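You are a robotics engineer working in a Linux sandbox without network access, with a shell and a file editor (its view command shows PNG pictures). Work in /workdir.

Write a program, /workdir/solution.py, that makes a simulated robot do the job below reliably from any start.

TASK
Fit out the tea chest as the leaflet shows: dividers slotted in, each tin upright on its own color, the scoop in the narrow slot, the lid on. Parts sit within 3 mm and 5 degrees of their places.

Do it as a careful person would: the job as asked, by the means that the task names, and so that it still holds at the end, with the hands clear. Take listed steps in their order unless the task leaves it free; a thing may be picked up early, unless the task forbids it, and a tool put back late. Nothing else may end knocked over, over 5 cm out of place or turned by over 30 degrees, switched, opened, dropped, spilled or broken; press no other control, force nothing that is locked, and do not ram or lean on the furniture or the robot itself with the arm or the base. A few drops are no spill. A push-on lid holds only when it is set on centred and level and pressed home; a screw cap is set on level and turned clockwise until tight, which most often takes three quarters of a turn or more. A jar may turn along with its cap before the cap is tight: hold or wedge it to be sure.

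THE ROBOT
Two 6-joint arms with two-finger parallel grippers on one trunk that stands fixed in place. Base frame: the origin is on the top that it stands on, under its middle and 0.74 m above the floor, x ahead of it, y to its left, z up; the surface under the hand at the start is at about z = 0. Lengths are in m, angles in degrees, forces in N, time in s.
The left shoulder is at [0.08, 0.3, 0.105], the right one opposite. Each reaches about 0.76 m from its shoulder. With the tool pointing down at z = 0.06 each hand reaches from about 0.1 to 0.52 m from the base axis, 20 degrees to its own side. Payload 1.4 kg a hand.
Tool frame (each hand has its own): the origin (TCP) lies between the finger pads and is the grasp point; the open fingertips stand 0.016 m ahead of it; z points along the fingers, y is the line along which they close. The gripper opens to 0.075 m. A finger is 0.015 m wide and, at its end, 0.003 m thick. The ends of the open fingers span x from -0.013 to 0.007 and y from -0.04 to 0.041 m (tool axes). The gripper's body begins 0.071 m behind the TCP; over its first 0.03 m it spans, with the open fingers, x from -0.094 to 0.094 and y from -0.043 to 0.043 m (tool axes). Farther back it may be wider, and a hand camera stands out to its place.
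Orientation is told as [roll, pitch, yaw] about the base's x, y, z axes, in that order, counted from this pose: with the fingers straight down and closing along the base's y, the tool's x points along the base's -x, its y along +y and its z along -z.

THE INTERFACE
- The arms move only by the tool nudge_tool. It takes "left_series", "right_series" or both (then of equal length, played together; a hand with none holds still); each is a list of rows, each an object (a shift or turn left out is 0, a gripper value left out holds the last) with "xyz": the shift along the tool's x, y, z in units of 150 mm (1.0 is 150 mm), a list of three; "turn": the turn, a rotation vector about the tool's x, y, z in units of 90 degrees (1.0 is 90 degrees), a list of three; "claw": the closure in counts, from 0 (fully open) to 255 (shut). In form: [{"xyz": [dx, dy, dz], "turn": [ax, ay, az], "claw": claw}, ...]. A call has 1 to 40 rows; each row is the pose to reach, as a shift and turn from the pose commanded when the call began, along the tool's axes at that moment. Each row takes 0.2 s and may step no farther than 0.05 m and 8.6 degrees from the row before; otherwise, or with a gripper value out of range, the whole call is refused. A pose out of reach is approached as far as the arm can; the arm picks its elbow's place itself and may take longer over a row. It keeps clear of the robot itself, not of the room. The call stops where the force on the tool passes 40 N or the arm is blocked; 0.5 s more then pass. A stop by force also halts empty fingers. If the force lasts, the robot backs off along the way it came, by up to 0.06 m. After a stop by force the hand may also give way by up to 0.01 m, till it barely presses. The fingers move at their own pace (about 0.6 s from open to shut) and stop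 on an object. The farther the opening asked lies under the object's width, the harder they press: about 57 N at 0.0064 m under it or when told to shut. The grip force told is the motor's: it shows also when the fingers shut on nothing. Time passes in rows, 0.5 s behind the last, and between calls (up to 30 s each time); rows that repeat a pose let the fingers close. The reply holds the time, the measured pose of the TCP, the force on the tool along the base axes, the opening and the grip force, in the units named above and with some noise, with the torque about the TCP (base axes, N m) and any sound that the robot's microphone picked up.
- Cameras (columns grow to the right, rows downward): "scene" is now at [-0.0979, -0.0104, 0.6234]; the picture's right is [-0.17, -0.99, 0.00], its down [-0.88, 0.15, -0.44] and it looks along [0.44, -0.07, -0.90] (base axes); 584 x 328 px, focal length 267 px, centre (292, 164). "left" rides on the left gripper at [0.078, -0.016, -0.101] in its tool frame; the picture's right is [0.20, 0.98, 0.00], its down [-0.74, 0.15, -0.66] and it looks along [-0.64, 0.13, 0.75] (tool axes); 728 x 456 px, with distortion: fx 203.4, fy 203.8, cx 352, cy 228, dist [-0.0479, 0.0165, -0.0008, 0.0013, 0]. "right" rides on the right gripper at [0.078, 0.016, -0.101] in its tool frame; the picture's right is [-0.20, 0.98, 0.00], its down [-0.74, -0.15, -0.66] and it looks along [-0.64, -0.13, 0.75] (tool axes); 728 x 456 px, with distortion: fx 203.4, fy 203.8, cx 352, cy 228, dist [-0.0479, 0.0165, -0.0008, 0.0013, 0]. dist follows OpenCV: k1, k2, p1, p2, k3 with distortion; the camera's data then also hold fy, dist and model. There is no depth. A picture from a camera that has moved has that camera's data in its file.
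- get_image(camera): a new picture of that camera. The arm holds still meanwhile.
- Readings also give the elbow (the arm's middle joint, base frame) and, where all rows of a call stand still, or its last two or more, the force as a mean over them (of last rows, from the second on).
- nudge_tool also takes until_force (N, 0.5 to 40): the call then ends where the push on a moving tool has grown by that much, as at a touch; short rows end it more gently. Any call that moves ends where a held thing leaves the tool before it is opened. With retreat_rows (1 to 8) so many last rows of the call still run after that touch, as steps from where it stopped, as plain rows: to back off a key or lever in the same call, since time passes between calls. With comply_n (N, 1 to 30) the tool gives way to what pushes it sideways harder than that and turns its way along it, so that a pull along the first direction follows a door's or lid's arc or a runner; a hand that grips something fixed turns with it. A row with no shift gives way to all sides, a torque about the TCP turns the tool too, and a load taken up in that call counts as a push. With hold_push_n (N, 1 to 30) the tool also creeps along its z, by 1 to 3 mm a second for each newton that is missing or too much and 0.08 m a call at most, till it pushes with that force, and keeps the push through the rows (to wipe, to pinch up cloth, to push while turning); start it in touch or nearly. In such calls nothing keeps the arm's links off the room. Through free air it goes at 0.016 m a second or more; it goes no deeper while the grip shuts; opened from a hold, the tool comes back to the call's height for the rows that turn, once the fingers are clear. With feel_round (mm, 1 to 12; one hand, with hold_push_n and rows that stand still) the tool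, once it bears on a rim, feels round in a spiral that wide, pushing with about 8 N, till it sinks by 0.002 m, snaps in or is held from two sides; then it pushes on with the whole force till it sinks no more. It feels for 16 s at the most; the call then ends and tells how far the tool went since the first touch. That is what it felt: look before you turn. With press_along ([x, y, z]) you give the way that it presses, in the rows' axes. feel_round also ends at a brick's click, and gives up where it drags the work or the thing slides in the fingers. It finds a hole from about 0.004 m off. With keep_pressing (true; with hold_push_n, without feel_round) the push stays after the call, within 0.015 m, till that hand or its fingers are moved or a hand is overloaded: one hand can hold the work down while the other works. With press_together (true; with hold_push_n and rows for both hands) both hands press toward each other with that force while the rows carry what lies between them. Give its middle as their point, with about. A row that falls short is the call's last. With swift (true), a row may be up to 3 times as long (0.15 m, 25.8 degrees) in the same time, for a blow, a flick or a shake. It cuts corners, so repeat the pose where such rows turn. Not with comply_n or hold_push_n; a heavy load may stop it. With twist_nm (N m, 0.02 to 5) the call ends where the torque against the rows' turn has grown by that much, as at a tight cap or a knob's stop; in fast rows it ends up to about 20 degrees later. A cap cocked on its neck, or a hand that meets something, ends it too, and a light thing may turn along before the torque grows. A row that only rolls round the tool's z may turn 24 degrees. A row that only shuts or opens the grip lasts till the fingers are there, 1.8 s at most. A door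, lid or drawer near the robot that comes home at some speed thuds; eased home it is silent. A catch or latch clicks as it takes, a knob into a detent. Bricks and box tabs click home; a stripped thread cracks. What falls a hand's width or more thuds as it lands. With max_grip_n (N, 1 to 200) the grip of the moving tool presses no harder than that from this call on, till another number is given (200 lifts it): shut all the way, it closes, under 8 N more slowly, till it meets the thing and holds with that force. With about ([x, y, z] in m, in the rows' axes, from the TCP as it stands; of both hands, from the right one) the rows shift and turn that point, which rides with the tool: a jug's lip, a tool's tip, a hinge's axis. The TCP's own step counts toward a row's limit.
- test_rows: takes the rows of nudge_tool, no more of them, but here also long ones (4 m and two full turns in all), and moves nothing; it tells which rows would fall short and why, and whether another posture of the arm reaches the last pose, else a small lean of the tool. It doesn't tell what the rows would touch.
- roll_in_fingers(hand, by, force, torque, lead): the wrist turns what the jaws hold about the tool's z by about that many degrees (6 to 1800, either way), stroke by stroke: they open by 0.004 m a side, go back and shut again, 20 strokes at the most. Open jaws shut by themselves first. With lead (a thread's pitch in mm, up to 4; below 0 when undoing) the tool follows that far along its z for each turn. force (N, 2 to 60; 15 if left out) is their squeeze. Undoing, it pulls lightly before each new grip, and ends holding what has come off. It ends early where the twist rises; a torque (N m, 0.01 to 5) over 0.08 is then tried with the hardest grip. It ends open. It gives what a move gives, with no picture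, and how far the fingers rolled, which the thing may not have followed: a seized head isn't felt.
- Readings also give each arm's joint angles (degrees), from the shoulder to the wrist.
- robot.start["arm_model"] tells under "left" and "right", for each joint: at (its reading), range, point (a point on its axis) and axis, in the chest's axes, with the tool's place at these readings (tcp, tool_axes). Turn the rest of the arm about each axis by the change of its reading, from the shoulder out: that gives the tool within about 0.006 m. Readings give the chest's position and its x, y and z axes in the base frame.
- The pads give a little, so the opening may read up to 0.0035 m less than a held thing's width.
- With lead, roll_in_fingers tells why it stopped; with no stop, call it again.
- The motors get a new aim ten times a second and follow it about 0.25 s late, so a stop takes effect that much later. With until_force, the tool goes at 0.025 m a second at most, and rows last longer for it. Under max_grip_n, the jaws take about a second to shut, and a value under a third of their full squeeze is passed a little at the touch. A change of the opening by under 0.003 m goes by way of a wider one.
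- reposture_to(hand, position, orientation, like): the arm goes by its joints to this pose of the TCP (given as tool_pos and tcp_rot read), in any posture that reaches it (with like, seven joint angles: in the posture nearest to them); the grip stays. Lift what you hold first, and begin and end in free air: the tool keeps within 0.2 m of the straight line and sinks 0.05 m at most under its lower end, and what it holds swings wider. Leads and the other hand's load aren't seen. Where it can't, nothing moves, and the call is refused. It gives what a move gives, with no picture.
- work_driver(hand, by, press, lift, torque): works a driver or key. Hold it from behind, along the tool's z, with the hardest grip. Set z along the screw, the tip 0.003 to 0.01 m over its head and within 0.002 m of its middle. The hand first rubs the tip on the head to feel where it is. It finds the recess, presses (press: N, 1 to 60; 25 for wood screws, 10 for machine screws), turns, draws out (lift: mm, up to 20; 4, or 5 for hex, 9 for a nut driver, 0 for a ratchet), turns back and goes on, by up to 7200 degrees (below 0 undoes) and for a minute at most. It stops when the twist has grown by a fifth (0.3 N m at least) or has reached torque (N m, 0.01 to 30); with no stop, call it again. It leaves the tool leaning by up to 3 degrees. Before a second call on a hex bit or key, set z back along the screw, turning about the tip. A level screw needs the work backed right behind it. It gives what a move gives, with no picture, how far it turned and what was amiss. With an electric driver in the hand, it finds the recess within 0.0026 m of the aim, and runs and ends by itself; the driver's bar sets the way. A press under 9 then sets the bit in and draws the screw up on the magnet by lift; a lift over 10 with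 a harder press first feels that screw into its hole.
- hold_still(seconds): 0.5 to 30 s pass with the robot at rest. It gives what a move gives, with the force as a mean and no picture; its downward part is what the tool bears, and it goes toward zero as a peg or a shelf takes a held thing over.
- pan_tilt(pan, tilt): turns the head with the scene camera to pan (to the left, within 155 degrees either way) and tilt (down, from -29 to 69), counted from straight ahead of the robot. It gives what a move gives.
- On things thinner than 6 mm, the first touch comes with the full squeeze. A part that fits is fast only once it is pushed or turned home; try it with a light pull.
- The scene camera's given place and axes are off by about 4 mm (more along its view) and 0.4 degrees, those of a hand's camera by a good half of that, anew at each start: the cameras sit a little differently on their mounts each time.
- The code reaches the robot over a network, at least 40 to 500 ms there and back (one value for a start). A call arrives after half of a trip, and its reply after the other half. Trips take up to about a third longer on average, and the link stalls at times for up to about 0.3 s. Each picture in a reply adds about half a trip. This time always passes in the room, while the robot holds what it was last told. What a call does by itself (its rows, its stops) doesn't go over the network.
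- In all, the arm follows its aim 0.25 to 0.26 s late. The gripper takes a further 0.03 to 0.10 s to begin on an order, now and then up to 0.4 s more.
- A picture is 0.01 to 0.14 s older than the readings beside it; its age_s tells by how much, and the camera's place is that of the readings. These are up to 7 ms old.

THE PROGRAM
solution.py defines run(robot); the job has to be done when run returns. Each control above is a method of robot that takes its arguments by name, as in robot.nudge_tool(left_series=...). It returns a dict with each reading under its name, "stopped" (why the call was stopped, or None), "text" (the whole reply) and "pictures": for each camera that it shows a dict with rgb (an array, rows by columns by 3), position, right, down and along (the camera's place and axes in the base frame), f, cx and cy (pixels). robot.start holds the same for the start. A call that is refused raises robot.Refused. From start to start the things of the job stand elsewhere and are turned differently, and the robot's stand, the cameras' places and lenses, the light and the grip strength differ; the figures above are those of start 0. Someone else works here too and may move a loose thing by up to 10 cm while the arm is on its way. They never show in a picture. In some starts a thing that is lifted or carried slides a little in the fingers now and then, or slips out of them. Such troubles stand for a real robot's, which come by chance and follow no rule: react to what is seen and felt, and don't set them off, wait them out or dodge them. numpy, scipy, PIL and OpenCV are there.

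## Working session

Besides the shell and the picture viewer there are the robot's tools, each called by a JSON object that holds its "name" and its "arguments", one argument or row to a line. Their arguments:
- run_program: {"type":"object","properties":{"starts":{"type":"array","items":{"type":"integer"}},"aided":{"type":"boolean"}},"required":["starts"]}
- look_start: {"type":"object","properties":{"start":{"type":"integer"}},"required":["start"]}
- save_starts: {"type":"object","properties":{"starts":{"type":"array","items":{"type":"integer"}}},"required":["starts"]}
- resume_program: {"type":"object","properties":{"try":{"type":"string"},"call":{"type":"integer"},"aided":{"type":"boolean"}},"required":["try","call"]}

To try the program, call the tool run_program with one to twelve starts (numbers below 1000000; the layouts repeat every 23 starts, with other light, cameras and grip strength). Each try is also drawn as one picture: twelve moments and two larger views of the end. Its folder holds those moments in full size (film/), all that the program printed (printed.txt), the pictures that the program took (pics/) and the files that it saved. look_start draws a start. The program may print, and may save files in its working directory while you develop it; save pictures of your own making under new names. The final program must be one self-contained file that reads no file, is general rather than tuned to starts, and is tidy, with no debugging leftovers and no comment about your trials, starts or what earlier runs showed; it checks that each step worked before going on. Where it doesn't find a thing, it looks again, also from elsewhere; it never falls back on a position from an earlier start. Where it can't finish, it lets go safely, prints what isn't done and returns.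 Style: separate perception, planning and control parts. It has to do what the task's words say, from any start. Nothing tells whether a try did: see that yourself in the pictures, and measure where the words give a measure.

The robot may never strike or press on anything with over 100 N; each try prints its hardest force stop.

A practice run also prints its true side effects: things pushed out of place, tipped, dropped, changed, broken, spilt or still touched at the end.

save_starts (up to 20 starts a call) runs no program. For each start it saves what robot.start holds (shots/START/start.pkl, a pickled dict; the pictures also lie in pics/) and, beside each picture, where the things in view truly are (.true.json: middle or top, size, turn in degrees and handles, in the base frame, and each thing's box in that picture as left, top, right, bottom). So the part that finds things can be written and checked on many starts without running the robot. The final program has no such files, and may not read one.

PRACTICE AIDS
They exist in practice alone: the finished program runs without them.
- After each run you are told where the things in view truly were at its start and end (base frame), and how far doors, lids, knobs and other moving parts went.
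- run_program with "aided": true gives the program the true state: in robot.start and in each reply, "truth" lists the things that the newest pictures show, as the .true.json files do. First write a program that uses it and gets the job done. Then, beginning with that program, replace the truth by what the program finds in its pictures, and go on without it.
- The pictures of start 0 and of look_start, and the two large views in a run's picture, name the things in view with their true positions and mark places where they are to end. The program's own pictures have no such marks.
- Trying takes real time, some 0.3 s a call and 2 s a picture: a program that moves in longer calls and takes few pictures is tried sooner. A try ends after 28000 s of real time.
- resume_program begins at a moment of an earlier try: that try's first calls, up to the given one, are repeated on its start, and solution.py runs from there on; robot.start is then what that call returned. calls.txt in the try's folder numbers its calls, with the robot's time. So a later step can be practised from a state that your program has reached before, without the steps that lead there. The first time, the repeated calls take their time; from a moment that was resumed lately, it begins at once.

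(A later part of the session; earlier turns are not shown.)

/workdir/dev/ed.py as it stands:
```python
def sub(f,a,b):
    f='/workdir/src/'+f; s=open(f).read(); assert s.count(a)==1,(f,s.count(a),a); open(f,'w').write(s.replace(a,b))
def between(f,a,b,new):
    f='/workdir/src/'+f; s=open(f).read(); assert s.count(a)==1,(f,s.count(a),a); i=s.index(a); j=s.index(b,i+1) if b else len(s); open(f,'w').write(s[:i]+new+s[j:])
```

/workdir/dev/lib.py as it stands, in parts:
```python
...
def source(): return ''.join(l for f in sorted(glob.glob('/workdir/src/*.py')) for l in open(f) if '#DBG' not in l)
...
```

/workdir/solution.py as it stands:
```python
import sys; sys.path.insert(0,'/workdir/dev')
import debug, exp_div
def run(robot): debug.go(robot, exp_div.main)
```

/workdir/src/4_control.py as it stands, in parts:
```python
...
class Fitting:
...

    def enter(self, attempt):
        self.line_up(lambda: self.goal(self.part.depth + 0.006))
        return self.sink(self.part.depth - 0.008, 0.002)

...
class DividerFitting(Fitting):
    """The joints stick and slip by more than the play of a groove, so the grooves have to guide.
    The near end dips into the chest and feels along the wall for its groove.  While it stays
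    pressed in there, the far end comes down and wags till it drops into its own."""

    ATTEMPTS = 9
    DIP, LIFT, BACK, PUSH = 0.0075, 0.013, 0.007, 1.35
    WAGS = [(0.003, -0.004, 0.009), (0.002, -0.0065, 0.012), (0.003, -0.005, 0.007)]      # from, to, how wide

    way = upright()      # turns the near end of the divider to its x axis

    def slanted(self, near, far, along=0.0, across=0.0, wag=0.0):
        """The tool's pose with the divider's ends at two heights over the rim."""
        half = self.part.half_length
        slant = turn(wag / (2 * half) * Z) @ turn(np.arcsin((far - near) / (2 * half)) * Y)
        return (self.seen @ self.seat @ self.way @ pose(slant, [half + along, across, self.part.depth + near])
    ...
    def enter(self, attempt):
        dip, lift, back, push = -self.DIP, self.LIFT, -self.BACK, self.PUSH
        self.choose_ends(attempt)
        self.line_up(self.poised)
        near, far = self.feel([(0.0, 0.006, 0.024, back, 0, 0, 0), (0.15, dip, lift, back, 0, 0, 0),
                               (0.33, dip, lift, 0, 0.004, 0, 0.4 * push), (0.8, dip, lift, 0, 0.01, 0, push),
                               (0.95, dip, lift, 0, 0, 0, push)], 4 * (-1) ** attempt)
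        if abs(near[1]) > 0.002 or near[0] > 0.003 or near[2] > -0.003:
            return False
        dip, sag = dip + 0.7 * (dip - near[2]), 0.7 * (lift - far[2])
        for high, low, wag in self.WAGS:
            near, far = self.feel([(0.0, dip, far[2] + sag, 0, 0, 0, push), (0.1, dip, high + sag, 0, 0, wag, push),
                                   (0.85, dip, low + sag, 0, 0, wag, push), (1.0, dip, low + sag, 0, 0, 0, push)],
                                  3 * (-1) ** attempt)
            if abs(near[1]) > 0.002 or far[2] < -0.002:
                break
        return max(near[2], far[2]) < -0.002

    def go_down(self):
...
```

```bash
cd /workdir; cat src/2_perception.py
```

```text
# ======================================================================================
# Perception
# ======================================================================================

Fit = namedtuple("Fit", "pose support points")


class View:
    """A picture with its camera.  Its colours are counted relative to the table's."""

    TABLE = grid(np.arange(0.0, 0.52, 0.008), np.arange(-0.6, 0.6, 0.008), [0.0])

    def __init__(self, picture):
        axes = np.array([picture["right"], picture["down"], picture["along"]], float).T
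        self.pose = pose(nearest_rotation(axes), picture["position"])
        self.focal = np.array([picture["f"], picture.get("fy", picture["f"])], float)
        self.centre = np.array([picture["cx"], picture["cy"]], float)
        self.distortion = picture.get("dist", [0.0] * 5)
        self.rgb = cv2.GaussianBlur(np.asarray(picture["rgb"], np.float32), (0, 0), 0.6)
        self.size = np.array(self.rgb.shape[1::-1])
        self.blocked = np.zeros(self.rgb.shape[:2], np.uint8)
        self._maps = {}

    def rays(self, points):
        """Undistorted picture coordinates of points, and their depths."""
        local = carry(inverse(self.pose), points)
        return local[..., :2] / np.maximum(local[..., 2:], 1e-3), local[..., 2]

    def pixels(self, points):
        flat = np.clip(self.rays(points)[0], -4, 4)
        x, y = flat[..., 0], flat[..., 1]
        k1, k2, p1, p2, k3 = self.distortion
        r2 = x * x + y * y
        gain = 1 + r2 * (k1 + r2 * (k2 + r2 * k3))
        bent = np.stack([x * gain + 2 * p1 * x * y + p2 * (r2 + 2 * x * x),
                         y * gain + p1 * (r2 + 2 * y * y) + 2 * p2 * x * y], -1)
        return bent * self.focal + self.centre

    def shows(self, points, blocked=None):
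        """Which points lie in the picture and aren't behind something that was marked."""
        pixels = np.rint(self.pixels(points)).astype(int)
        inside = ((pixels >= 3) & (pixels < self.size - 3)).all(-1) & (self.rays(points)[1] > 0.02)
        pixels = np.clip(pixels, 0, self.size - 1)
        blocked = self.blocked if blocked is None else blocked
        return inside & (blocked[pixels[..., 1], pixels[..., 0]] == 0)

    def apart(self, shape, a, b):
        """By how many pixels a shape's edges differ between two poses, on average."""
        points = np.vstack([shape.edges, lump_outlines(self, shape, a)])[:, :3]
        points = points[self.shows(carry(a, points))]
        gaps = np.linalg.norm(self.pixels(carry(a, points)) - self.pixels(carry(b, points)), axis=1)
        return gaps.mean() if len(gaps) else 0.0

    def covered(self, bodies, margin=2):
        """The blocked pixels, together with those near the outlines of convex bodies."""
        blocked = self.blocked.copy()
        for points in bodies:
            points = points[self.rays(points)[1] > 0.005]
            if len(points) < 3:
                continue
            hull = points[cv2.convexHull(self.rays(points)[0].astype(np.float32), returnPoints=False)[:, 0]]
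            shares = np.linspace(0, 1, 6, endpoint=False)[:, None]
            rim = hull[:, None] + shares * (np.roll(hull, -1, 0) - hull)[:, None]
            outline = np.clip(self.pixels(rim.reshape(-1, 3)), -4000, 4000).round().astype(np.int32)
            cv2.fillPoly(blocked, [outline], 1)
            cv2.polylines(blocked, [outline], True, 1, 2 * margin + 1)
        return blocked

    def block_hand(self, tool, opening, margin=4):
        pieces = finger_pieces(opening) + [corners(HAND_BODY), corners(HAND_MOTOR)]
        self.blocked = self.covered([carry(tool, piece) for piece in pieces], margin)

    @cached_property
    def relative(self):
        spots = np.rint(self.pixels(self.TABLE[self.shows(self.TABLE)])).astype(int)
        colours = self.rgb[spots[:, 1], spots[:, 0]] if len(spots) > 50 else self.rgb.reshape(-1, 3)
        return (self.rgb + 8) / (np.median(colours, 0).astype(np.float32) + 8)

    def likeness(self, name):
        """A picture of how much each pixel looks like a colour or a material."""
        if not self._maps:
            logs = np.log(self.relative)
            a, b, light = logs[..., 0] - logs[..., 1], logs[..., 2] - logs[..., 1], logs.mean(2)
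            neutral = ramp(a, 0.06, -0.01) * ramp(a, -0.32, -0.22) * ramp(b, -0.02, 0.06) * ramp(b, 0.42, 0.3)
            self._maps = {
                "red": ramp(a, 0.25, 0.5) * ramp(b, 0.45, 0.3),
                "green": ramp(a, -0.2, -0.4) * ramp(b, 0.12, -0.02),
                "blue": ramp(b - a, 0.45, 0.75) * ramp(a, 0.0, -0.15) * ramp(b, 0.1, 0.25),
                "yellow": ramp(b, -0.3, -0.55) * ramp(a, 0.25, 0.15) * ramp(a, -0.25, -0.15),
                "purple": ramp(b, 0.28, 0.5) * ramp(a, -0.02, 0.1),
                "black": neutral * ramp(light, -0.2, -0.45),
                "bright": ramp(light, -0.6, 0.4),
                "white": neutral * ramp(light, -0.2, 0.1),
                "warm": ramp(a - b, -0.15, 0.45) * ramp(a, 0.45, 0.3) * ramp(a, -0.3, -0.15),
                "walnut": ramp(a, 0.03, 0.12) * ramp(light, -0.15, -0.4) * ramp(a, 0.55, 0.4),
                "maple": ramp(light, -0.1, 0.25) * ramp(b, 0.05, -0.03) * ramp(b, -0.35, -0.25)
                * ramp(a, 0.14, 0.08) * ramp(a, -0.14, -0.08),
                "table": ramp(np.hypot(a, b), 0.16, 0.08) * ramp(light, -0.6, -0.35),
            }
        return self._maps[name]


def hidden_by(solids, points, eye, slack=0.0004):
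    """Which points are hidden from the eye by boxes."""
    if not len(solids) or not len(points):
        return np.zeros(len(points), bool)
    way = eye - points
    way = np.where(np.abs(way) < 1e-9, 1e-9, way)[:, None]
    a = (solids[:, 0] + slack - points[:, None]) / way
    b = (solids[:, 1] - slack - points[:, None]) / way
    enter, leave = np.minimum(a, b).max(2), np.maximum(a, b).min(2)
    return ((leave > np.maximum(enter, 0)) & (enter < 1)).any(1)


def lump_outlines(view, shape, frame, spacing=0.003):
    """Edge samples along the outer outline of a shape's lumps, in the shape's frame."""
    hulls = []
    for points, _ in shape.lumps:
        flat = view.rays(carry(frame, points))[0].astype(np.float32)
        order = cv2.convexHull(flat, returnPoints=False)[:, 0]
        hulls.append((points[order], flat[order]))
    found = [np.zeros((0, 13))]
    for i, (points, tint) in enumerate(shape.lumps):
        if tint is None:
            continue
        rim = np.vstack([hulls[i][0], hulls[i][0][:1]])
        lengths = np.linalg.norm(np.diff(rim, axis=0), axis=1)
        ends = np.cumsum(lengths)
        marks = np.arange(spacing / 2, ends[-1], spacing)
        piece = np.searchsorted(ends, marks)
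        along = (rim[piece + 1] - rim[piece]) / lengths[piece, None]
        places = rim[piece + 1] - (ends[piece] - marks)[:, None] * along
        keep = np.ones(len(places), bool)
        flat = view.rays(carry(frame, places))[0]
        for other, (_, outline) in enumerate(hulls):
            if other != i:
                keep &= [cv2.pointPolygonTest(outline, (float(x), float(y)), True) < -0.008 for x, y in flat]
        found.append(np.hstack([places, along, points.mean(0) - places,
                                np.tile(np.r_[tint, 0], (len(places), 1))])[keep])
    return np.vstack(found)


def match_edges(view, edges, frame, radius):
    """Looks across each edge sample for the edge in the picture.  Gives the pixel found, the
    edge's normal there, and its contrast as it would be in full light."""
    places = carry(frame, edges[:, :3])
    here = view.pixels(places)
    tangent = view.pixels(places + 1e-4 * edges[:, 3:6] @ frame[:3, :3].T) - here
    length = np.linalg.norm(tangent, axis=1, keepdims=True)
    tangent /= length + 1e-12
    normal = tangent[:, ::-1] * [-1, 1]
    side = view.pixels(places + 1e-4 * edges[:, 6:9] @ frame[:3, :3].T) - here
    normal *= np.where((side * normal).sum(1) < 0, -1, 1)[:, None]

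    steps = np.arange(-radius - 1, radius + 1.01, 0.5)
    colours = 0
    for offset in (-1, 0, 1):
        spots = ((here + offset * tangent)[:, None] + steps[:, None] * normal[:, None]).astype(np.float32)
        colours = colours + cv2.remap(view.relative, spots, None, cv2.INTER_CUBIC) / 3
    profile = np.einsum("nsc,nc->ns", colours, edges[:, 9:12])
    tinted = np.where(edges[:, 9:12].max(1, keepdims=True) > 0, np.maximum(profile, 0), profile)
    change = edges[:, 12:] * np.sqrt(np.square(colours[:, 2:] - colours[:, :-2]).mean(2))
    slope, steps = np.maximum(tinted[:, 2:] - tinted[:, :-2], change), steps[1:-1]
    peak = (slope[:, 1:-1] >= slope[:, :-2]) & (slope[:, 1:-1] > slope[:, 2:])
    merit = np.sqrt(slope[:, 1:-1]) * np.exp(-0.5 * (steps[1:-1] / radius) ** 2)
    best, rows = np.argmax(merit * peak, 1) + 1, np.arange(len(edges))
    contrast = slope[rows, best] * peak[rows, best - 1]

    # The tint tells which edge it is; the whole of its rise tells where that edge lies.
    slope = np.maximum(profile[:, 2:] - profile[:, :-2], change)
    for _ in range(3):
        best = np.clip(best + np.argmax([slope[rows, best + i] for i in (-1, 0, 1)], 0) - 1, 1, len(steps) - 2)
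    a, b, c = slope[rows, best - 1], slope[rows, best], slope[rows, best + 1]
    offsets = steps[best] + 0.25 * np.clip((a - c) / np.minimum(a - 2 * b + c, -1e-9), -1, 1)
    light = 0.2 + 0.8 * ramp(colours[rows, best + 1].mean(1), 0, 1)
    return here + offsets[:, None] * normal, normal, contrast / light


def fit_shape(view, shape, guess, spread, radii=(6, 4, 2.5, 1.5, 1.5), pivot=None, start=None,
              blocked=None, walls=None):
    """Moves a shape till its edges lie on those in the picture.

    spread holds how far it may be from the guess (three shifts, three turns, in the axes of the
    pivot); start is the first such offset to try; walls, a pose with boxes, may hide edges.
    The support of the result is the share of the visible edges that were found in place, with
    those that run along each of the shape's axes counting alike.
    """
    pivot = guess if pivot is None else pivot
    stiffness = np.diag(1 / np.square(spread))
    offset = np.zeros(6) if start is None else np.array(start, float)
    link, eye = inverse(pivot) @ guess, view.pose[:3, 3]

    def placed():
        return pivot @ pose(turn(offset[3:]), offset[:3]) @ link

    for radius in radii:
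        frame = placed()
        edges = shape.edges[~hidden_by(shape.solids, shape.edges[:, :3], carry(inverse(frame), eye))]
        edges = np.vstack([edges, lump_outlines(view, shape, frame)])
        places = carry(frame, edges[:, :3])
        seen = view.shows(places, blocked)
        if walls is not None:
            back = inverse(walls[0])
            seen &= ~hidden_by(walls[1], carry(back, places), carry(back, eye))
        if seen.sum() < 12:
            return Fit(guess, 0.0, 0)
        edges, places = edges[seen], places[seen]
        found, normal, contrast = match_edges(view, edges, frame, radius)
        trust = ramp(contrast, 0.015, 0.1)
        here = view.pixels(places)
        pull = np.stack([((view.pixels(places + 1e-5 * axis) - here) * normal).sum(1) / 1e-5
                         for axis in pivot[:3, :3].T], 1)
        arms = carry(inverse(pivot), places) - offset[:3]
        jacobian = np.hstack([pull, np.cross(arms, pull)])
        misfit = ((here - found) * normal).sum(1)
        for scale in (0.8, 0.5, 0.35, 0.35):
            weight = trust / (1 + (misfit / (scale * radius)) ** 2) ** 2 / (0.3 * radius) ** 2
            change = -np.linalg.solve(jacobian.T @ (jacobian * weight[:, None]) + stiffness,
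                                      jacobian.T @ (weight * misfit) + stiffness @ offset)
            offset += change
            misfit += jacobian @ change
    agreeing = (np.abs(misfit) < 0.7) & (contrast > 0.03)
    runs = np.abs(edges[:, 3:6]).argmax(1)
    return Fit(placed(), np.average(agreeing, weights=np.minimum(1, 30 / np.bincount(runs)[runs])), agreeing.sum())


def scan(view, pattern, area, step, yaws, count=3, blocked=None, taken=()):
    """Slides a pattern over an area of the table (least and greatest x and y).  A pattern lists
    likenesses, each with a weight and the spots where it's expected.  Gives the best scores
    with their poses, away from the places that are taken by obstacles."""
    pad = int(max(np.hypot(*points.T[:2]).max() for _, _, points in pattern) / step) + 2
    xs, ys = (np.arange(low - pad * step, high + (pad + 0.5) * step, step) for low, high in area)
    sights, layers = {}, []
    for name, weight, points in pattern:
        levels = np.round(points[:, 2] / 0.002) * 0.002
        for z in np.unique(levels):
            if z not in sights:
                plane = grid(xs, ys, [z]).reshape(len(xs), len(ys), 3)
                sights[z] = view.pixels(plane).astype(np.float32), view.shows(plane, blocked)
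            layer = np.where(sights[z][1], cv2.remap(view.likeness(name), sights[z][0], None, cv2.INTER_LINEAR),
                             np.float32(0.3))
            layers.append((layer * np.float32(weight / len(points)), points[levels == z]))
    rows, columns = len(xs) - 2 * pad, len(ys) - 2 * pad
    scores = np.zeros((len(yaws), rows, columns), np.float32)
    for score, yaw in zip(scores, yaws):
        for layer, points in layers:
            for i, j in np.rint(carry(upright(yaw=yaw), points)[:, :2] / step).astype(int) + pad:
                score += layer[i:i + rows, j:j + columns]
    room = distance_to(taken, grid(xs[pad:-pad], ys[pad:-pad], [0.004])).reshape(rows, columns)
    scores[:, room < 0.012] = -np.inf
    peaks, near = [], int(0.012 / step) + 1
    for _ in range(count):
        k, i, j = np.unravel_index(scores.argmax(), scores.shape)
        peaks.append((float(scores[k, i, j]), upright(xs[i + pad], ys[j + pad], 0, yaws[k])))
        alike = np.cos(np.asarray(yaws) - yaws[k]) > np.cos(25 * DEG)
        scores[alike, max(i - near, 0):i + near, max(j - near, 0):j + near] = -np.inf
    return peaks
```

```bash
cd /workdir; cat src/3_planning.py; cat dev/wrapper.py dev/sm.sh
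```

```text
# ======================================================================================
# Planning
# ======================================================================================

CLEAR_HEIGHT = 0.077      # over all loose things, wherever they stand
RELEASE = 0.004       # the fingers open by this much to let go in the chest
AWKWARD = 2.0      # the cost of a move from which a better one is sought

Leg = namedtuple("Leg", "side start end")
Grasp = namedtuple("Grasp", "cost tool")


class Linkage:
    """Kinematics of the left (side 1) or right (side -1) arm.  Its joints are the swing, the
    shoulder, the elbow, and the wrist's pitch, yaw and roll; arrays hold one posture a row."""

    UPPER, FORE, CRANK, LINK = 0.264, 0.25224, 13.76 * DEG, 0.074
    TIP = np.array([0.044, 0, 0.1664])

    def __init__(self, side):
        self.side = side
        self.base = np.array([0.06, 0.3 * side, 0.105])
        self.limits = np.radians([[-135, -80, 28, -88, -88, -118], [135, 110, 165, 88, 88, 118]])
        self.parked = self.aloft(128 * DEG * side)
        self.barred = []      # postures beyond which the robot wouldn't go

    @staticmethod
    def aloft(swing):
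        """A posture in which the arm can swing over everything on the table."""
        return np.r_[swing, np.radians([24, 54, 72, 0, 0])]

    def skeleton(self, joints):
        """The places of shoulder, elbow, wrist and the hand's root."""
        swing, shoulder, elbow, pitch = joints.T[:4, :, None]
        out = np.cos(swing) * X + np.sin(swing) * Y
        places = [self.base + 0.02 * out]
        for length, angle in ((self.UPPER, shoulder), (self.FORE, shoulder + elbow - self.CRANK),
                              (self.LINK, shoulder + elbow + pitch)):
            places.append(places[-1] + length * (np.sin(angle) * out + np.cos(angle) * Z))
        return places

    def tools(self, joints):
        wrist = np.column_stack([joints[:, 1:4].sum(1), joints[:, 4:]])
        rotation = (Rotation.from_euler("z", joints[:, :1]) * Rotation.from_euler("YXZ", wrist)).as_matrix()
        tools = np.tile(np.eye(4), (len(joints), 1, 1))
        tools[:, :3, :3] = rotation
        tools[:, :3, 3] = self.skeleton(joints)[3] + rotation @ self.TIP
        return tools

    def postures(self, tools):
        root = tools[:, :3, 3] - tools[:, :3, :3] @ self.TIP - self.base
        swing = np.arctan2(root[:, 1], root[:, 0])
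        wrist = turn(-swing[:, None] * Z) @ tools[:, :3, :3]
        slope = np.arctan2(wrist[:, 0, 2], wrist[:, 2, 2]) % (2 * np.pi)
        out = np.hypot(root[:, 0], root[:, 1]) - 0.02 - self.LINK * np.sin(slope)
        up = root[:, 2] - self.LINK * np.cos(slope)
        bend = np.arccos(np.clip((out ** 2 + up ** 2 - self.UPPER ** 2 - self.FORE ** 2)
                                 / (2 * self.UPPER * self.FORE), -1, 1))
        shoulder = np.arctan2(out, up) - np.arctan2(self.FORE * np.sin(bend),
                                                    self.UPPER + self.FORE * np.cos(bend))
        elbow = bend + self.CRANK
        return np.column_stack([swing, shoulder, elbow, slope - shoulder - elbow,
                                -np.arcsin(np.clip(wrist[:, 1, 2], -1, 1)),
                                np.arctan2(wrist[:, 1, 0], wrist[:, 1, 1])])

    def tool(self, joints):
        return self.tools(joints[None])[0]

    def posture(self, tool):
        return self.postures(tool[None])[0]

    def bodies(self, joints, opening):
        """The corner points of convex bodies that enclose the arm."""
        places = [self.base - 0.06 * Z] + [place[0] for place in self.skeleton(joints[None])]
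        ball = np.vstack([circle(0.044, 0, 8), circle(0.03, 0.034, 6), circle(0.03, -0.034, 6)])
        hand = finger_pieces(opening) + [corners(solid) for solid in (HAND_BODY, HAND_MOTOR, HAND_CAMERA)]
        return ([np.vstack([a + ball, b + ball]) for a, b in zip(places, places[1:])]
                + [carry(self.tool(joints), points) for points in hand])

    def leeway(self, joints):
        """How far the joints stay from the ends of their ranges."""
        return np.minimum(joints - self.limits[0], self.limits[1] - joints).min(-1)

    def raised(self, joints, height):
        """The posture with the tool that much higher, pitched outward if it has to be."""
        tools = np.tile(shifted(self.tool(joints), height * Z), (20, 1, 1))
        axis = np.sin(joints[0]) * X - np.cos(joints[0]) * Y
        tools[:, :3, :3] = turn(np.arange(20)[:, None] * 3 * DEG * axis) @ tools[:, :3, :3]
        options = self.postures(tools)
        fine = self.leeway(options) > min(5 * DEG, self.leeway(joints) - DEG)
        return options[fine.argmax()] if fine.any() else joints - [0, height / 0.5, 0, 0, 0, 0]


def distance_to(obstacles, points):
    """How far points are from the nearest block (up to 0.1).  An obstacle is a pose with blocks."""
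    flat = points.reshape(-1, 3)
    result = np.full(len(flat), 0.1)
    for frame, blocks in obstacles:
        local = carry(inverse(frame), flat)
        near = np.flatnonzero(((local > (blocks[:, :3] - blocks[:, 3:6]).min(0) - 0.07)
                               & (local < (blocks[:, :3] + blocks[:, 3:6]).max(0) + 0.07)).all(1))
        excess = np.abs(local[near, None] - blocks[:, :3]) - blocks[:, 3:6]
        flank = excess[..., :2] + blocks[:, 6:]
        flank = np.linalg.norm(np.maximum(flank, 0), axis=-1) + np.minimum(flank.max(-1), 0) - blocks[:, 6]
        gap = np.hypot(np.maximum(flank, 0), np.maximum(excess[..., 2], 0))
        gap += np.minimum(np.maximum(flank, excess[..., 2]), 0)
        result[near] = np.minimum(result[near], gap.min(1))
    return result.reshape(points.shape[:-1])


def spread_over(tools, points):
    """Points of the tool frame at each of several tool poses."""
    return points @ tools[:, :3, :3].transpose(0, 2, 1) + tools[:, None, :3, 3]


def distance_to_line(start, end, points):
    """For each row, how near its points come to the line between its two ends."""
    way, points = (end - start)[:, None], points - start[:, None]
    shares = np.clip((points * way).sum(2) / (way * way).sum(2), 0, 1)
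    return np.linalg.norm(points - shares[..., None] * way, axis=2).min(1)


def clearances(linkage, joints, opening, obstacles, load=None):
    """For each posture, the free room round the fingers and round the rest of the arm.  A load
    (points in the tool frame) counts with the fingers."""
    tools, obstacles = linkage.tools(joints), obstacles + TRUNK
    shoulder, elbow, wrist, root = linkage.skeleton(joints)
    fingers, body = spread_over(tools, finger_points(opening)), spread_over(tools, HAND_POINTS)
    forearm = np.stack([*np.linspace(elbow, wrist, 9), root], 1)
    rooms = [distance_to(obstacles, body).min(1), body[..., 2].min(1) - 0.02,
             distance_to(obstacles, forearm).min(1) - ARM_RADIUS,
             distance_to_line(shoulder, elbow, body) - ARM_RADIUS,
             3 * (distance_to_line(shoulder, elbow, fingers) - KEEP_OFF),
             3 * distance_to(KEEP_OUT, np.hstack([fingers, body])).min(1)]
    if load is not None:
        fingers = np.hstack([fingers, spread_over(tools, load)])
    return distance_to(obstacles, fingers).min(1), np.min(rooms, 0)


def grasp_options(linkage, frame, turns, grips, opening, rise, obstacles):
    """For each grip, the cheapest way to hold a part at a pose and to come and go from above.
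    The part looks the same after each of the turns.  A way that can't be taken costs infinity."""
    tools = np.array([frame @ upright(yaw=yaw) for yaw in turns])[:, None] @ grips
    low = tools.reshape(-1, 4, 4)
    high = low.copy()
    high[:, 2, 3] += rise
    joints = linkage.postures(np.vstack([low, high])).reshape(2, -1, 6)
    leeway = linkage.leeway(joints).min(0)
    cost = np.full(len(low), np.inf)
    fine = np.flatnonzero(leeway > 2.5 * DEG)
    if len(fine):
        fingers, body = (room.reshape(2, -1).min(0) for room in
                         clearances(linkage, joints[:, fine].reshape(-1, 6), opening, obstacles))
        cost[fine] = np.where((fingers < -0.0015) | (body < 0.003), np.inf,
                              4 * ramp(leeway[fine], 11 * DEG, 2.5 * DEG) ** 2
                              + 6 * ramp(fingers, 0.008, 0) ** 2 + 5 * ramp(body, 0.03, 0) ** 2
                              + 0.1 * joints[0, fine, 5] ** 2 + 0.5 * joints[0, fine, 4] ** 2
                              + ramp(joints[0, fine, 2], 60 * DEG, 30 * DEG))
    for posture in linkage.barred:
        cost += 4 * ramp(np.abs(joints - posture).max(2).min(0), 14 * DEG, 4 * DEG)
    cost = cost.reshape(len(turns), len(grips))
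    return [Grasp(cost[best, i], tools[best, i]) for i, best in enumerate(cost.argmin(0))]


class Planner:
    """Chooses arms, grips and paths among the things of a workplace."""

    def __init__(self, workplace, linkages, is_bare):
        self.workplace, self.linkages, self.is_bare = workplace, linkages, is_bare

    def is_hemmed_in(self, part):
        return part in self.workplace.chest.contents and isinstance(part, (Tin, Scoop))

    def opening(self, part):
        """How wide the fingers come to a part where it now stands."""
        return part.width + RELEASE if self.is_hemmed_in(part) else part.opening

    def table_options(self, side, part, frame, grips, turns=None):
        """The ways to take a part from, or set it down at, a place."""
        return grasp_options(self.linkages[side], frame, turns or part.turns, grips,
                             self.opening(part), part.rise, self.workplace.obstacles(part))

    def seat_options(self, side, part, grips):
        """The ways to set a part into its place in the chest.  A hand that leans far has a poor view,
        and a divider needs leeway to be slanted."""
        linkage, rise = self.linkages[side], part.depth + 0.012
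        options = grasp_options(linkage, self.workplace.chest.pose @ part.seat, part.turns, grips,
                                part.width + RELEASE, rise, self.workplace.obstacles(part))
        costs, tools = map(np.array, zip(*options))
        costs += 6 * ramp(-np.arcsin(tools[:, 2, 0]), 16 * DEG, 36 * DEG)
        if isinstance(part, Divider):
            slanted = upright(z=rise) @ tools @ pose(turn(0.01 / part.half_length * Y))
            costs += 2.5 * ramp(linkage.leeway(linkage.postures(slanted)), 16 * DEG, 0)
        return [Grasp(*option) for option in zip(costs, tools)]

    def free_spots(self, part):
        """Places between the arms where a part can be set down, the roomiest first."""
        obstacles, spots = self.workplace.obstacles(part) + TRUNK, []
        for x, y, _ in grid(np.arange(0.12, 0.47, 0.04), np.arange(-0.42, 0.2, 0.04), [0]):
            for yaw in [0] if isinstance(part, Tin) else np.radians(range(0, 360 // len(part.turns), 30)):
                outline = part.outline(upright(x, y, 0, yaw))
                room = distance_to(obstacles, outline).min()
                if room > 0.02 and self.is_bare(outline * [1, 1, 0]):
                    spots.append((min(room, 0.05) - 0.03 * np.hypot(x - 0.28, y), upright(x, y, 0, yaw)))
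        spots = [spot for _, spot in sorted(spots, key=lambda entry: -entry[0])]
        return spots[::max(1, len(spots) // 60)]

    @staticmethod
    def best_leg(costs, starts, ends):
        """The least cost of a move between two sets of options, with its arm and both tool poses."""
        cost, side, i = min((starts[side][i].cost + ends[side][i].cost + costs[i], side, i)
                            for side in starts for i in range(len(costs)))
        return cost, side, starts[side][i].tool, ends[side][i].tool

    def next_leg(self, part, holder=None, held=None):
        """The next move of a part, which the arm on one side may already hold: to the chest (its
        end is then None), or first to a tool pose over the table, to be taken anew from there."""
        if holder is None:
            grips, costs = part.grips, part.grip_costs
            starts = {side: self.table_options(side, part, part.pose, grips) for side in self.linkages}
        else:
            grips, costs, starts = inverse(held)[None], [0], {holder: [Grasp(0, None)]}
        least, side, start, _ = self.best_leg(costs, starts, {side: self.seat_options(side, part, grips)
                                                              for side in starts})
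        leg = Leg(side, start, None)
        ends = {side: self.seat_options(side, part, part.grips) for side in self.linkages}
        floor = min(option.cost for options in ends.values() for option in options) + part.relay_cost
        if least > floor + (AWKWARD if holder is None else 2 * AWKWARD):
            for spot in self.free_spots(part):
                first, side, start, end = self.best_leg(costs, starts, {
                    side: self.table_options(side, part, spot, grips) for side in starts})
                if first + floor < least:
                    here = {side: self.table_options(side, part, spot, part.grips) for side in self.linkages}
                    cost = first + self.best_leg(part.grip_costs, here, ends)[0] + part.relay_cost
                    if cost < least:
                        least, leg = cost, Leg(side, start, end)
                    if least < floor + AWKWARD:
                        break
        print("  plan", part.name, leg.side, "relay" if leg.end is not None else "", round(least, 2))  #DBG
        if not np.isfinite(least):
            raise Setback(f"no arm can bring the {part.name} to its place")
        return leg

    def resting_place(self, side, part, held):
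        """A tool pose at which a held part can be left on the table."""
        best = min((self.table_options(side, part, spot, inverse(held)[None])[0] for spot in self.free_spots(part)),
                   key=lambda option: option.cost, default=Grasp(np.inf, None))
        if not np.isfinite(best.cost):
            raise Setback(f"there is no room to set the {part.name} down")
        return best.tool

    def is_clear(self, side, joints, opening, load=None, skip=None):
        linkage = self.linkages[side]
        room = clearances(linkage, joints[None], opening, self.workplace.obstacles(skip), load)
        return linkage.leeway(joints) > 2 * DEG and np.min(room) > 0.012

    def detours(self, linkage, start, goal):
        """Chains of postures from start to goal, each with its cost: ever higher and more arched,
        with the swing keeping pace with the other joints, leading them or trailing them."""
        for height, arch in ((0, 0), (0.025, 0), (0.05, 0), (0.05, 8), (0.08, 0), (0.08, 10),
                             (0.12, 10), (0.12, 22), (0.16, 30)):
            a, b = (linkage.raised(end, height) if height else end for end in (start, goal))
            for swings in ((0.25, 0.75), (0.9, 1.0), (0.0, 0.1))[:3 if height > 0.03 else 1]:
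                between = a + np.column_stack([swings, np.outer([0.25, 0.75], np.ones(5))]) * (b - a)
                between[:, 1] -= arch * DEG
                yield 0.01 * height + 0.0001 * arch, [start, a, *between, b, goal]

    def path(self, side, start, goal, opening, load=None, skip=None):
        """Postures that lead from start to goal, no higher than it takes to stay clear."""
        linkage, obstacles = self.linkages[side], self.workplace.obstacles(skip)
        if linkage.leeway(goal) < -2 * DEG:
            raise Setback("a place is out of the arm's reach")
        low = np.vstack([finger_points(opening)[:16], HAND_POINTS, np.zeros((0, 3)) if load is None else load])
        options = []
        tried = []  #DBG
        for cost, chain in self.detours(linkage, start, goal):
            joints = paced(linkage, chain, 0.012)
            tools = linkage.tools(joints)
            room = np.minimum(*clearances(linkage, joints, opening, obstacles, load))
            heights = spread_over(tools, low)[..., 2].min(1)
            wanted_room, wanted_height = 0.022, CLEAR_HEIGHT
            for end in (0, -1):
                way = tools[:, :3, 3] - tools[end, :3, 3]
                wanted_room = np.minimum(wanted_room, room[end] - 0.002 + 0.3 * np.linalg.norm(way, axis=1))
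                wanted_height = np.minimum(wanted_height, heights[end] - 0.008 + 2 * np.hypot(*way.T[:2]))
            lack = max(0, (wanted_room - room).max(), 0.2 * (wanted_height - heights).max())
            lack += linkage.leeway(joints).min() < 0 or joints[:, 1].min() < min(-35 * DEG, start[1], goal[1])
            options.append((lack + cost, joints))
            tried.append(round(lack * 1000))  #DBG
            if not lack:
                break
        print("  path merit", tried, np.degrees(start).round(), np.degrees(goal).round()) if lack else None  #DBG
        return min(options, key=lambda option: option[0])[1]


def paced(linkage, postures, stride):
    """Postures along a chain of postures, a stride apart or less, that start and end gently."""
    postures = np.asarray(postures)
    marks = np.linspace(0, len(postures) - 1, max(80, 4 * len(postures)))
    dense = np.column_stack([np.interp(marks, np.arange(len(postures)), joint) for joint in postures.T])
    travel = np.linalg.norm(np.diff(linkage.tools(dense)[:, :3, 3], axis=0), axis=1) / stride
    change = np.diff(dense, axis=0)
    turning = np.abs(np.column_stack([change[:, 0], change[:, 1:4].sum(1), change[:, 4:]])).sum(1) / (8 * DEG)
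    effort = np.r_[0, np.cumsum(np.max([travel, turning, np.abs(change).max(1) / (8 * DEG)], 0) + 1e-9)]
    steps = np.r_[0, 0.5, np.ones(max(0, int(np.ceil(effort[-1] - 1)))), 0.5]
    shares = np.cumsum(steps) / steps.sum()
    return np.column_stack([np.interp(shares * effort[-1], effort, joint) for joint in dense.T])
import sys; sys.path.insert(0,'/workdir/dev')
import debug
def run(robot): debug.go(robot)
#!/bin/bash
# summary of runs: sm.sh 037
for d in /workdir/runs/$1*; do echo "--- $(basename $d)"; awk '/^==/{p=$2" "$3} /SETBACK|Stopped|Trace|Error|!!|While|MOVED|blind|touch|path merit/{print "   ",p,":",substr($0,1,110)} /PLACED/{s=$0; gsub(/[\[\]]/," ",s); split(s,a," "); o=o sprintf(" %.1f",sqrt(a[2]^2+a[3]^2))} /relay/{r++} /real time/{t=$3} END{print "   placed:",o,"| relays",r,"| real",t}' $d/trace.txt | uniq -c | head -${2:-14}; done
```

```bash
cd /workdir/dev; cat > /tmp/e.py <<'EOF'
from ed import *
sub('4_control.py', "WAGS = [(0.003, -0.004, 0.009), (0.002, -0.0065, 0.012), (0.003, -0.005, 0.007)]", "WAGS = [(0.003, -0.0055, 0.009), (0.002, -0.0075, 0.009), (0.003, -0.006, 0.012)]")
sub('4_control.py', """        dip, lift, back, push = -self.DIP, self.LIFT, -self.BACK, self.PUSH
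""", """        dip, lift, back, push = -self.DIP, self.LIFT, -self.BACK, self.PUSH
        sweep = min(0.008 + 0.001 * attempt, 0.012)
""")
sub('4_control.py', "(0.8, dip, lift, 0, 0.01, 0, push),", "(0.8, dip, lift, 0, sweep, 0, push),")
sub('4_control.py', """            if abs(near[1]) > 0.002 or far[2] < -0.002:
                break
        return max(near[2], far[2]) < -0.002
""", """            if abs(near[1]) > 0.002 or self.is_in(far):
                break
        return self.is_in(near) and self.is_in(far)
""")
sub('4_control.py', """    def enter(self, attempt):
        dip, lift""", """    @staticmethod
    def is_in(end):
        return end[2] < (-0.002 if abs(end[1]) < 0.0016 else -0.0035)

    def enter(self, attempt):
        dip, lift""")
EOF
PYTHONPATH=. python3 /tmp/e.py; cp wrapper.py ../solution.py; python3 -c "import lib; print(len(lib.source()))"; cat debug.py | head -120
```

```text
108136
"""dev wrapper: runs the src program with logging and overlays"""
import lib, time, traceback, os, pickle
from lib import *
from harness import Spy
def go(robot, main=None):
    out0=sys.stdout; sys.stdout=open("trace.txt","w",buffering=1)
    spy=Spy(robot); os.makedirs('ov',exist_ok=True); t0=time.time()
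    pic0=Eyes.picture
    def picture(self,camera):
        p=self.robot.get_image(camera=camera)['pictures'][camera]; v=View(p); v.pic=p; v.cam=camera; v.name=f'{spy._n:03d}'; v.items=[]; return v
    Eyes.picture=picture
    last={}
    hv0=Eyes.hand_view
    def hand_view(self,arm):
        v=hv0(self,arm); rs=[o.robot for o in (self,*self.arms.values())]
        for o in (self,*self.arms.values()): o.robot=None
        ov,self.overview=self.overview,None
        pickle.dump((self,arm.side,{k:x for k,x in v.pic.items() if k!='rgb'}),open(f'ov/{v.name}.pkl','wb'))
        self.overview=ov
        for o in (self,*self.arms.values()): o.robot=spy
        return v
    Eyes.hand_view=hand_view
    def flush():
        v=last.pop('v',None)
        if v is not None and v.items:
            cv2.imwrite(f'ov/{v.name}.jpg',overlay(v,v.items,2,blocked=v.blocked),[1,88])
    def add(v,shape,T):
        if last.get('v') is not v: flush()
        last['v']=v; v.items.append((shape,T))
    m0=Eyes.measure
    def measure(self,view,thing,reach):
        f=m0(self,view,thing,reach); add(view,thing.shape,f.pose@np.eye(4)); view.items[-1]=(thing.shape,inverse(view.pose)@f.pose)
        d=inverse(thing.pose)@f.pose
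        print(f'    [{view.name}] {thing.name} r{reach} sup {f.support:.2f} n {f.points} d',(d[:3,3]*1000).round(1),np.degrees(turn_of(d)).round(1)); return f
    Eyes.measure=measure
    w0=Eyes.locate_within
    def locate_within(self,view,*a):
        if last.get('v') is not view: flush()
        last['v']=view; return w0(self,view,*a)
    Eyes.locate_within=locate_within
    h0=Eyes.locate_held
    def locate_held(self,arm,view,*a,**k):
        try: return h0(self,arm,view,*a,**k)
        finally: add(view,arm.part.shape,inverse(view.pose)@arm.tool@arm.held)
    Eyes.locate_held=locate_held
    ov0=overlay
    def flush():
        v=last.pop('v',None)
        if v is not None and v.items:
            cv2.imwrite(f'ov/{v.name}.jpg',ov0(v,[(s,v.pose@T) for s,T in v.items],2),[1,88])
    try: (main or lib.run)(spy)
    except Exception: traceback.print_exc(file=sys.stdout)
    flush(); print("real time",round(time.time()-t0)); sys.stdout=out0

def resumed(robot,run,n):
    """the job as it was when hand picture n was taken"""
    eyes,arm,v=replay(run,n)
    job=Job.__new__(Job); job.eyes=eyes; job.workplace=eyes.workplace; job.chest=eyes.workplace.chest; job.arms=eyes.arms
    for o in (eyes,*eyes.arms.values()): o.robot=robot
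    job.planner=Planner(job.workplace,{s:a.linkage for s,a in eyes.arms.items()},lambda p: eyes.overview is None or eyes.is_bare(p))
    robot.start={'pictures':{arm.name:v.pic for arm in eyes.arms.values()}}
    return job,arm
```

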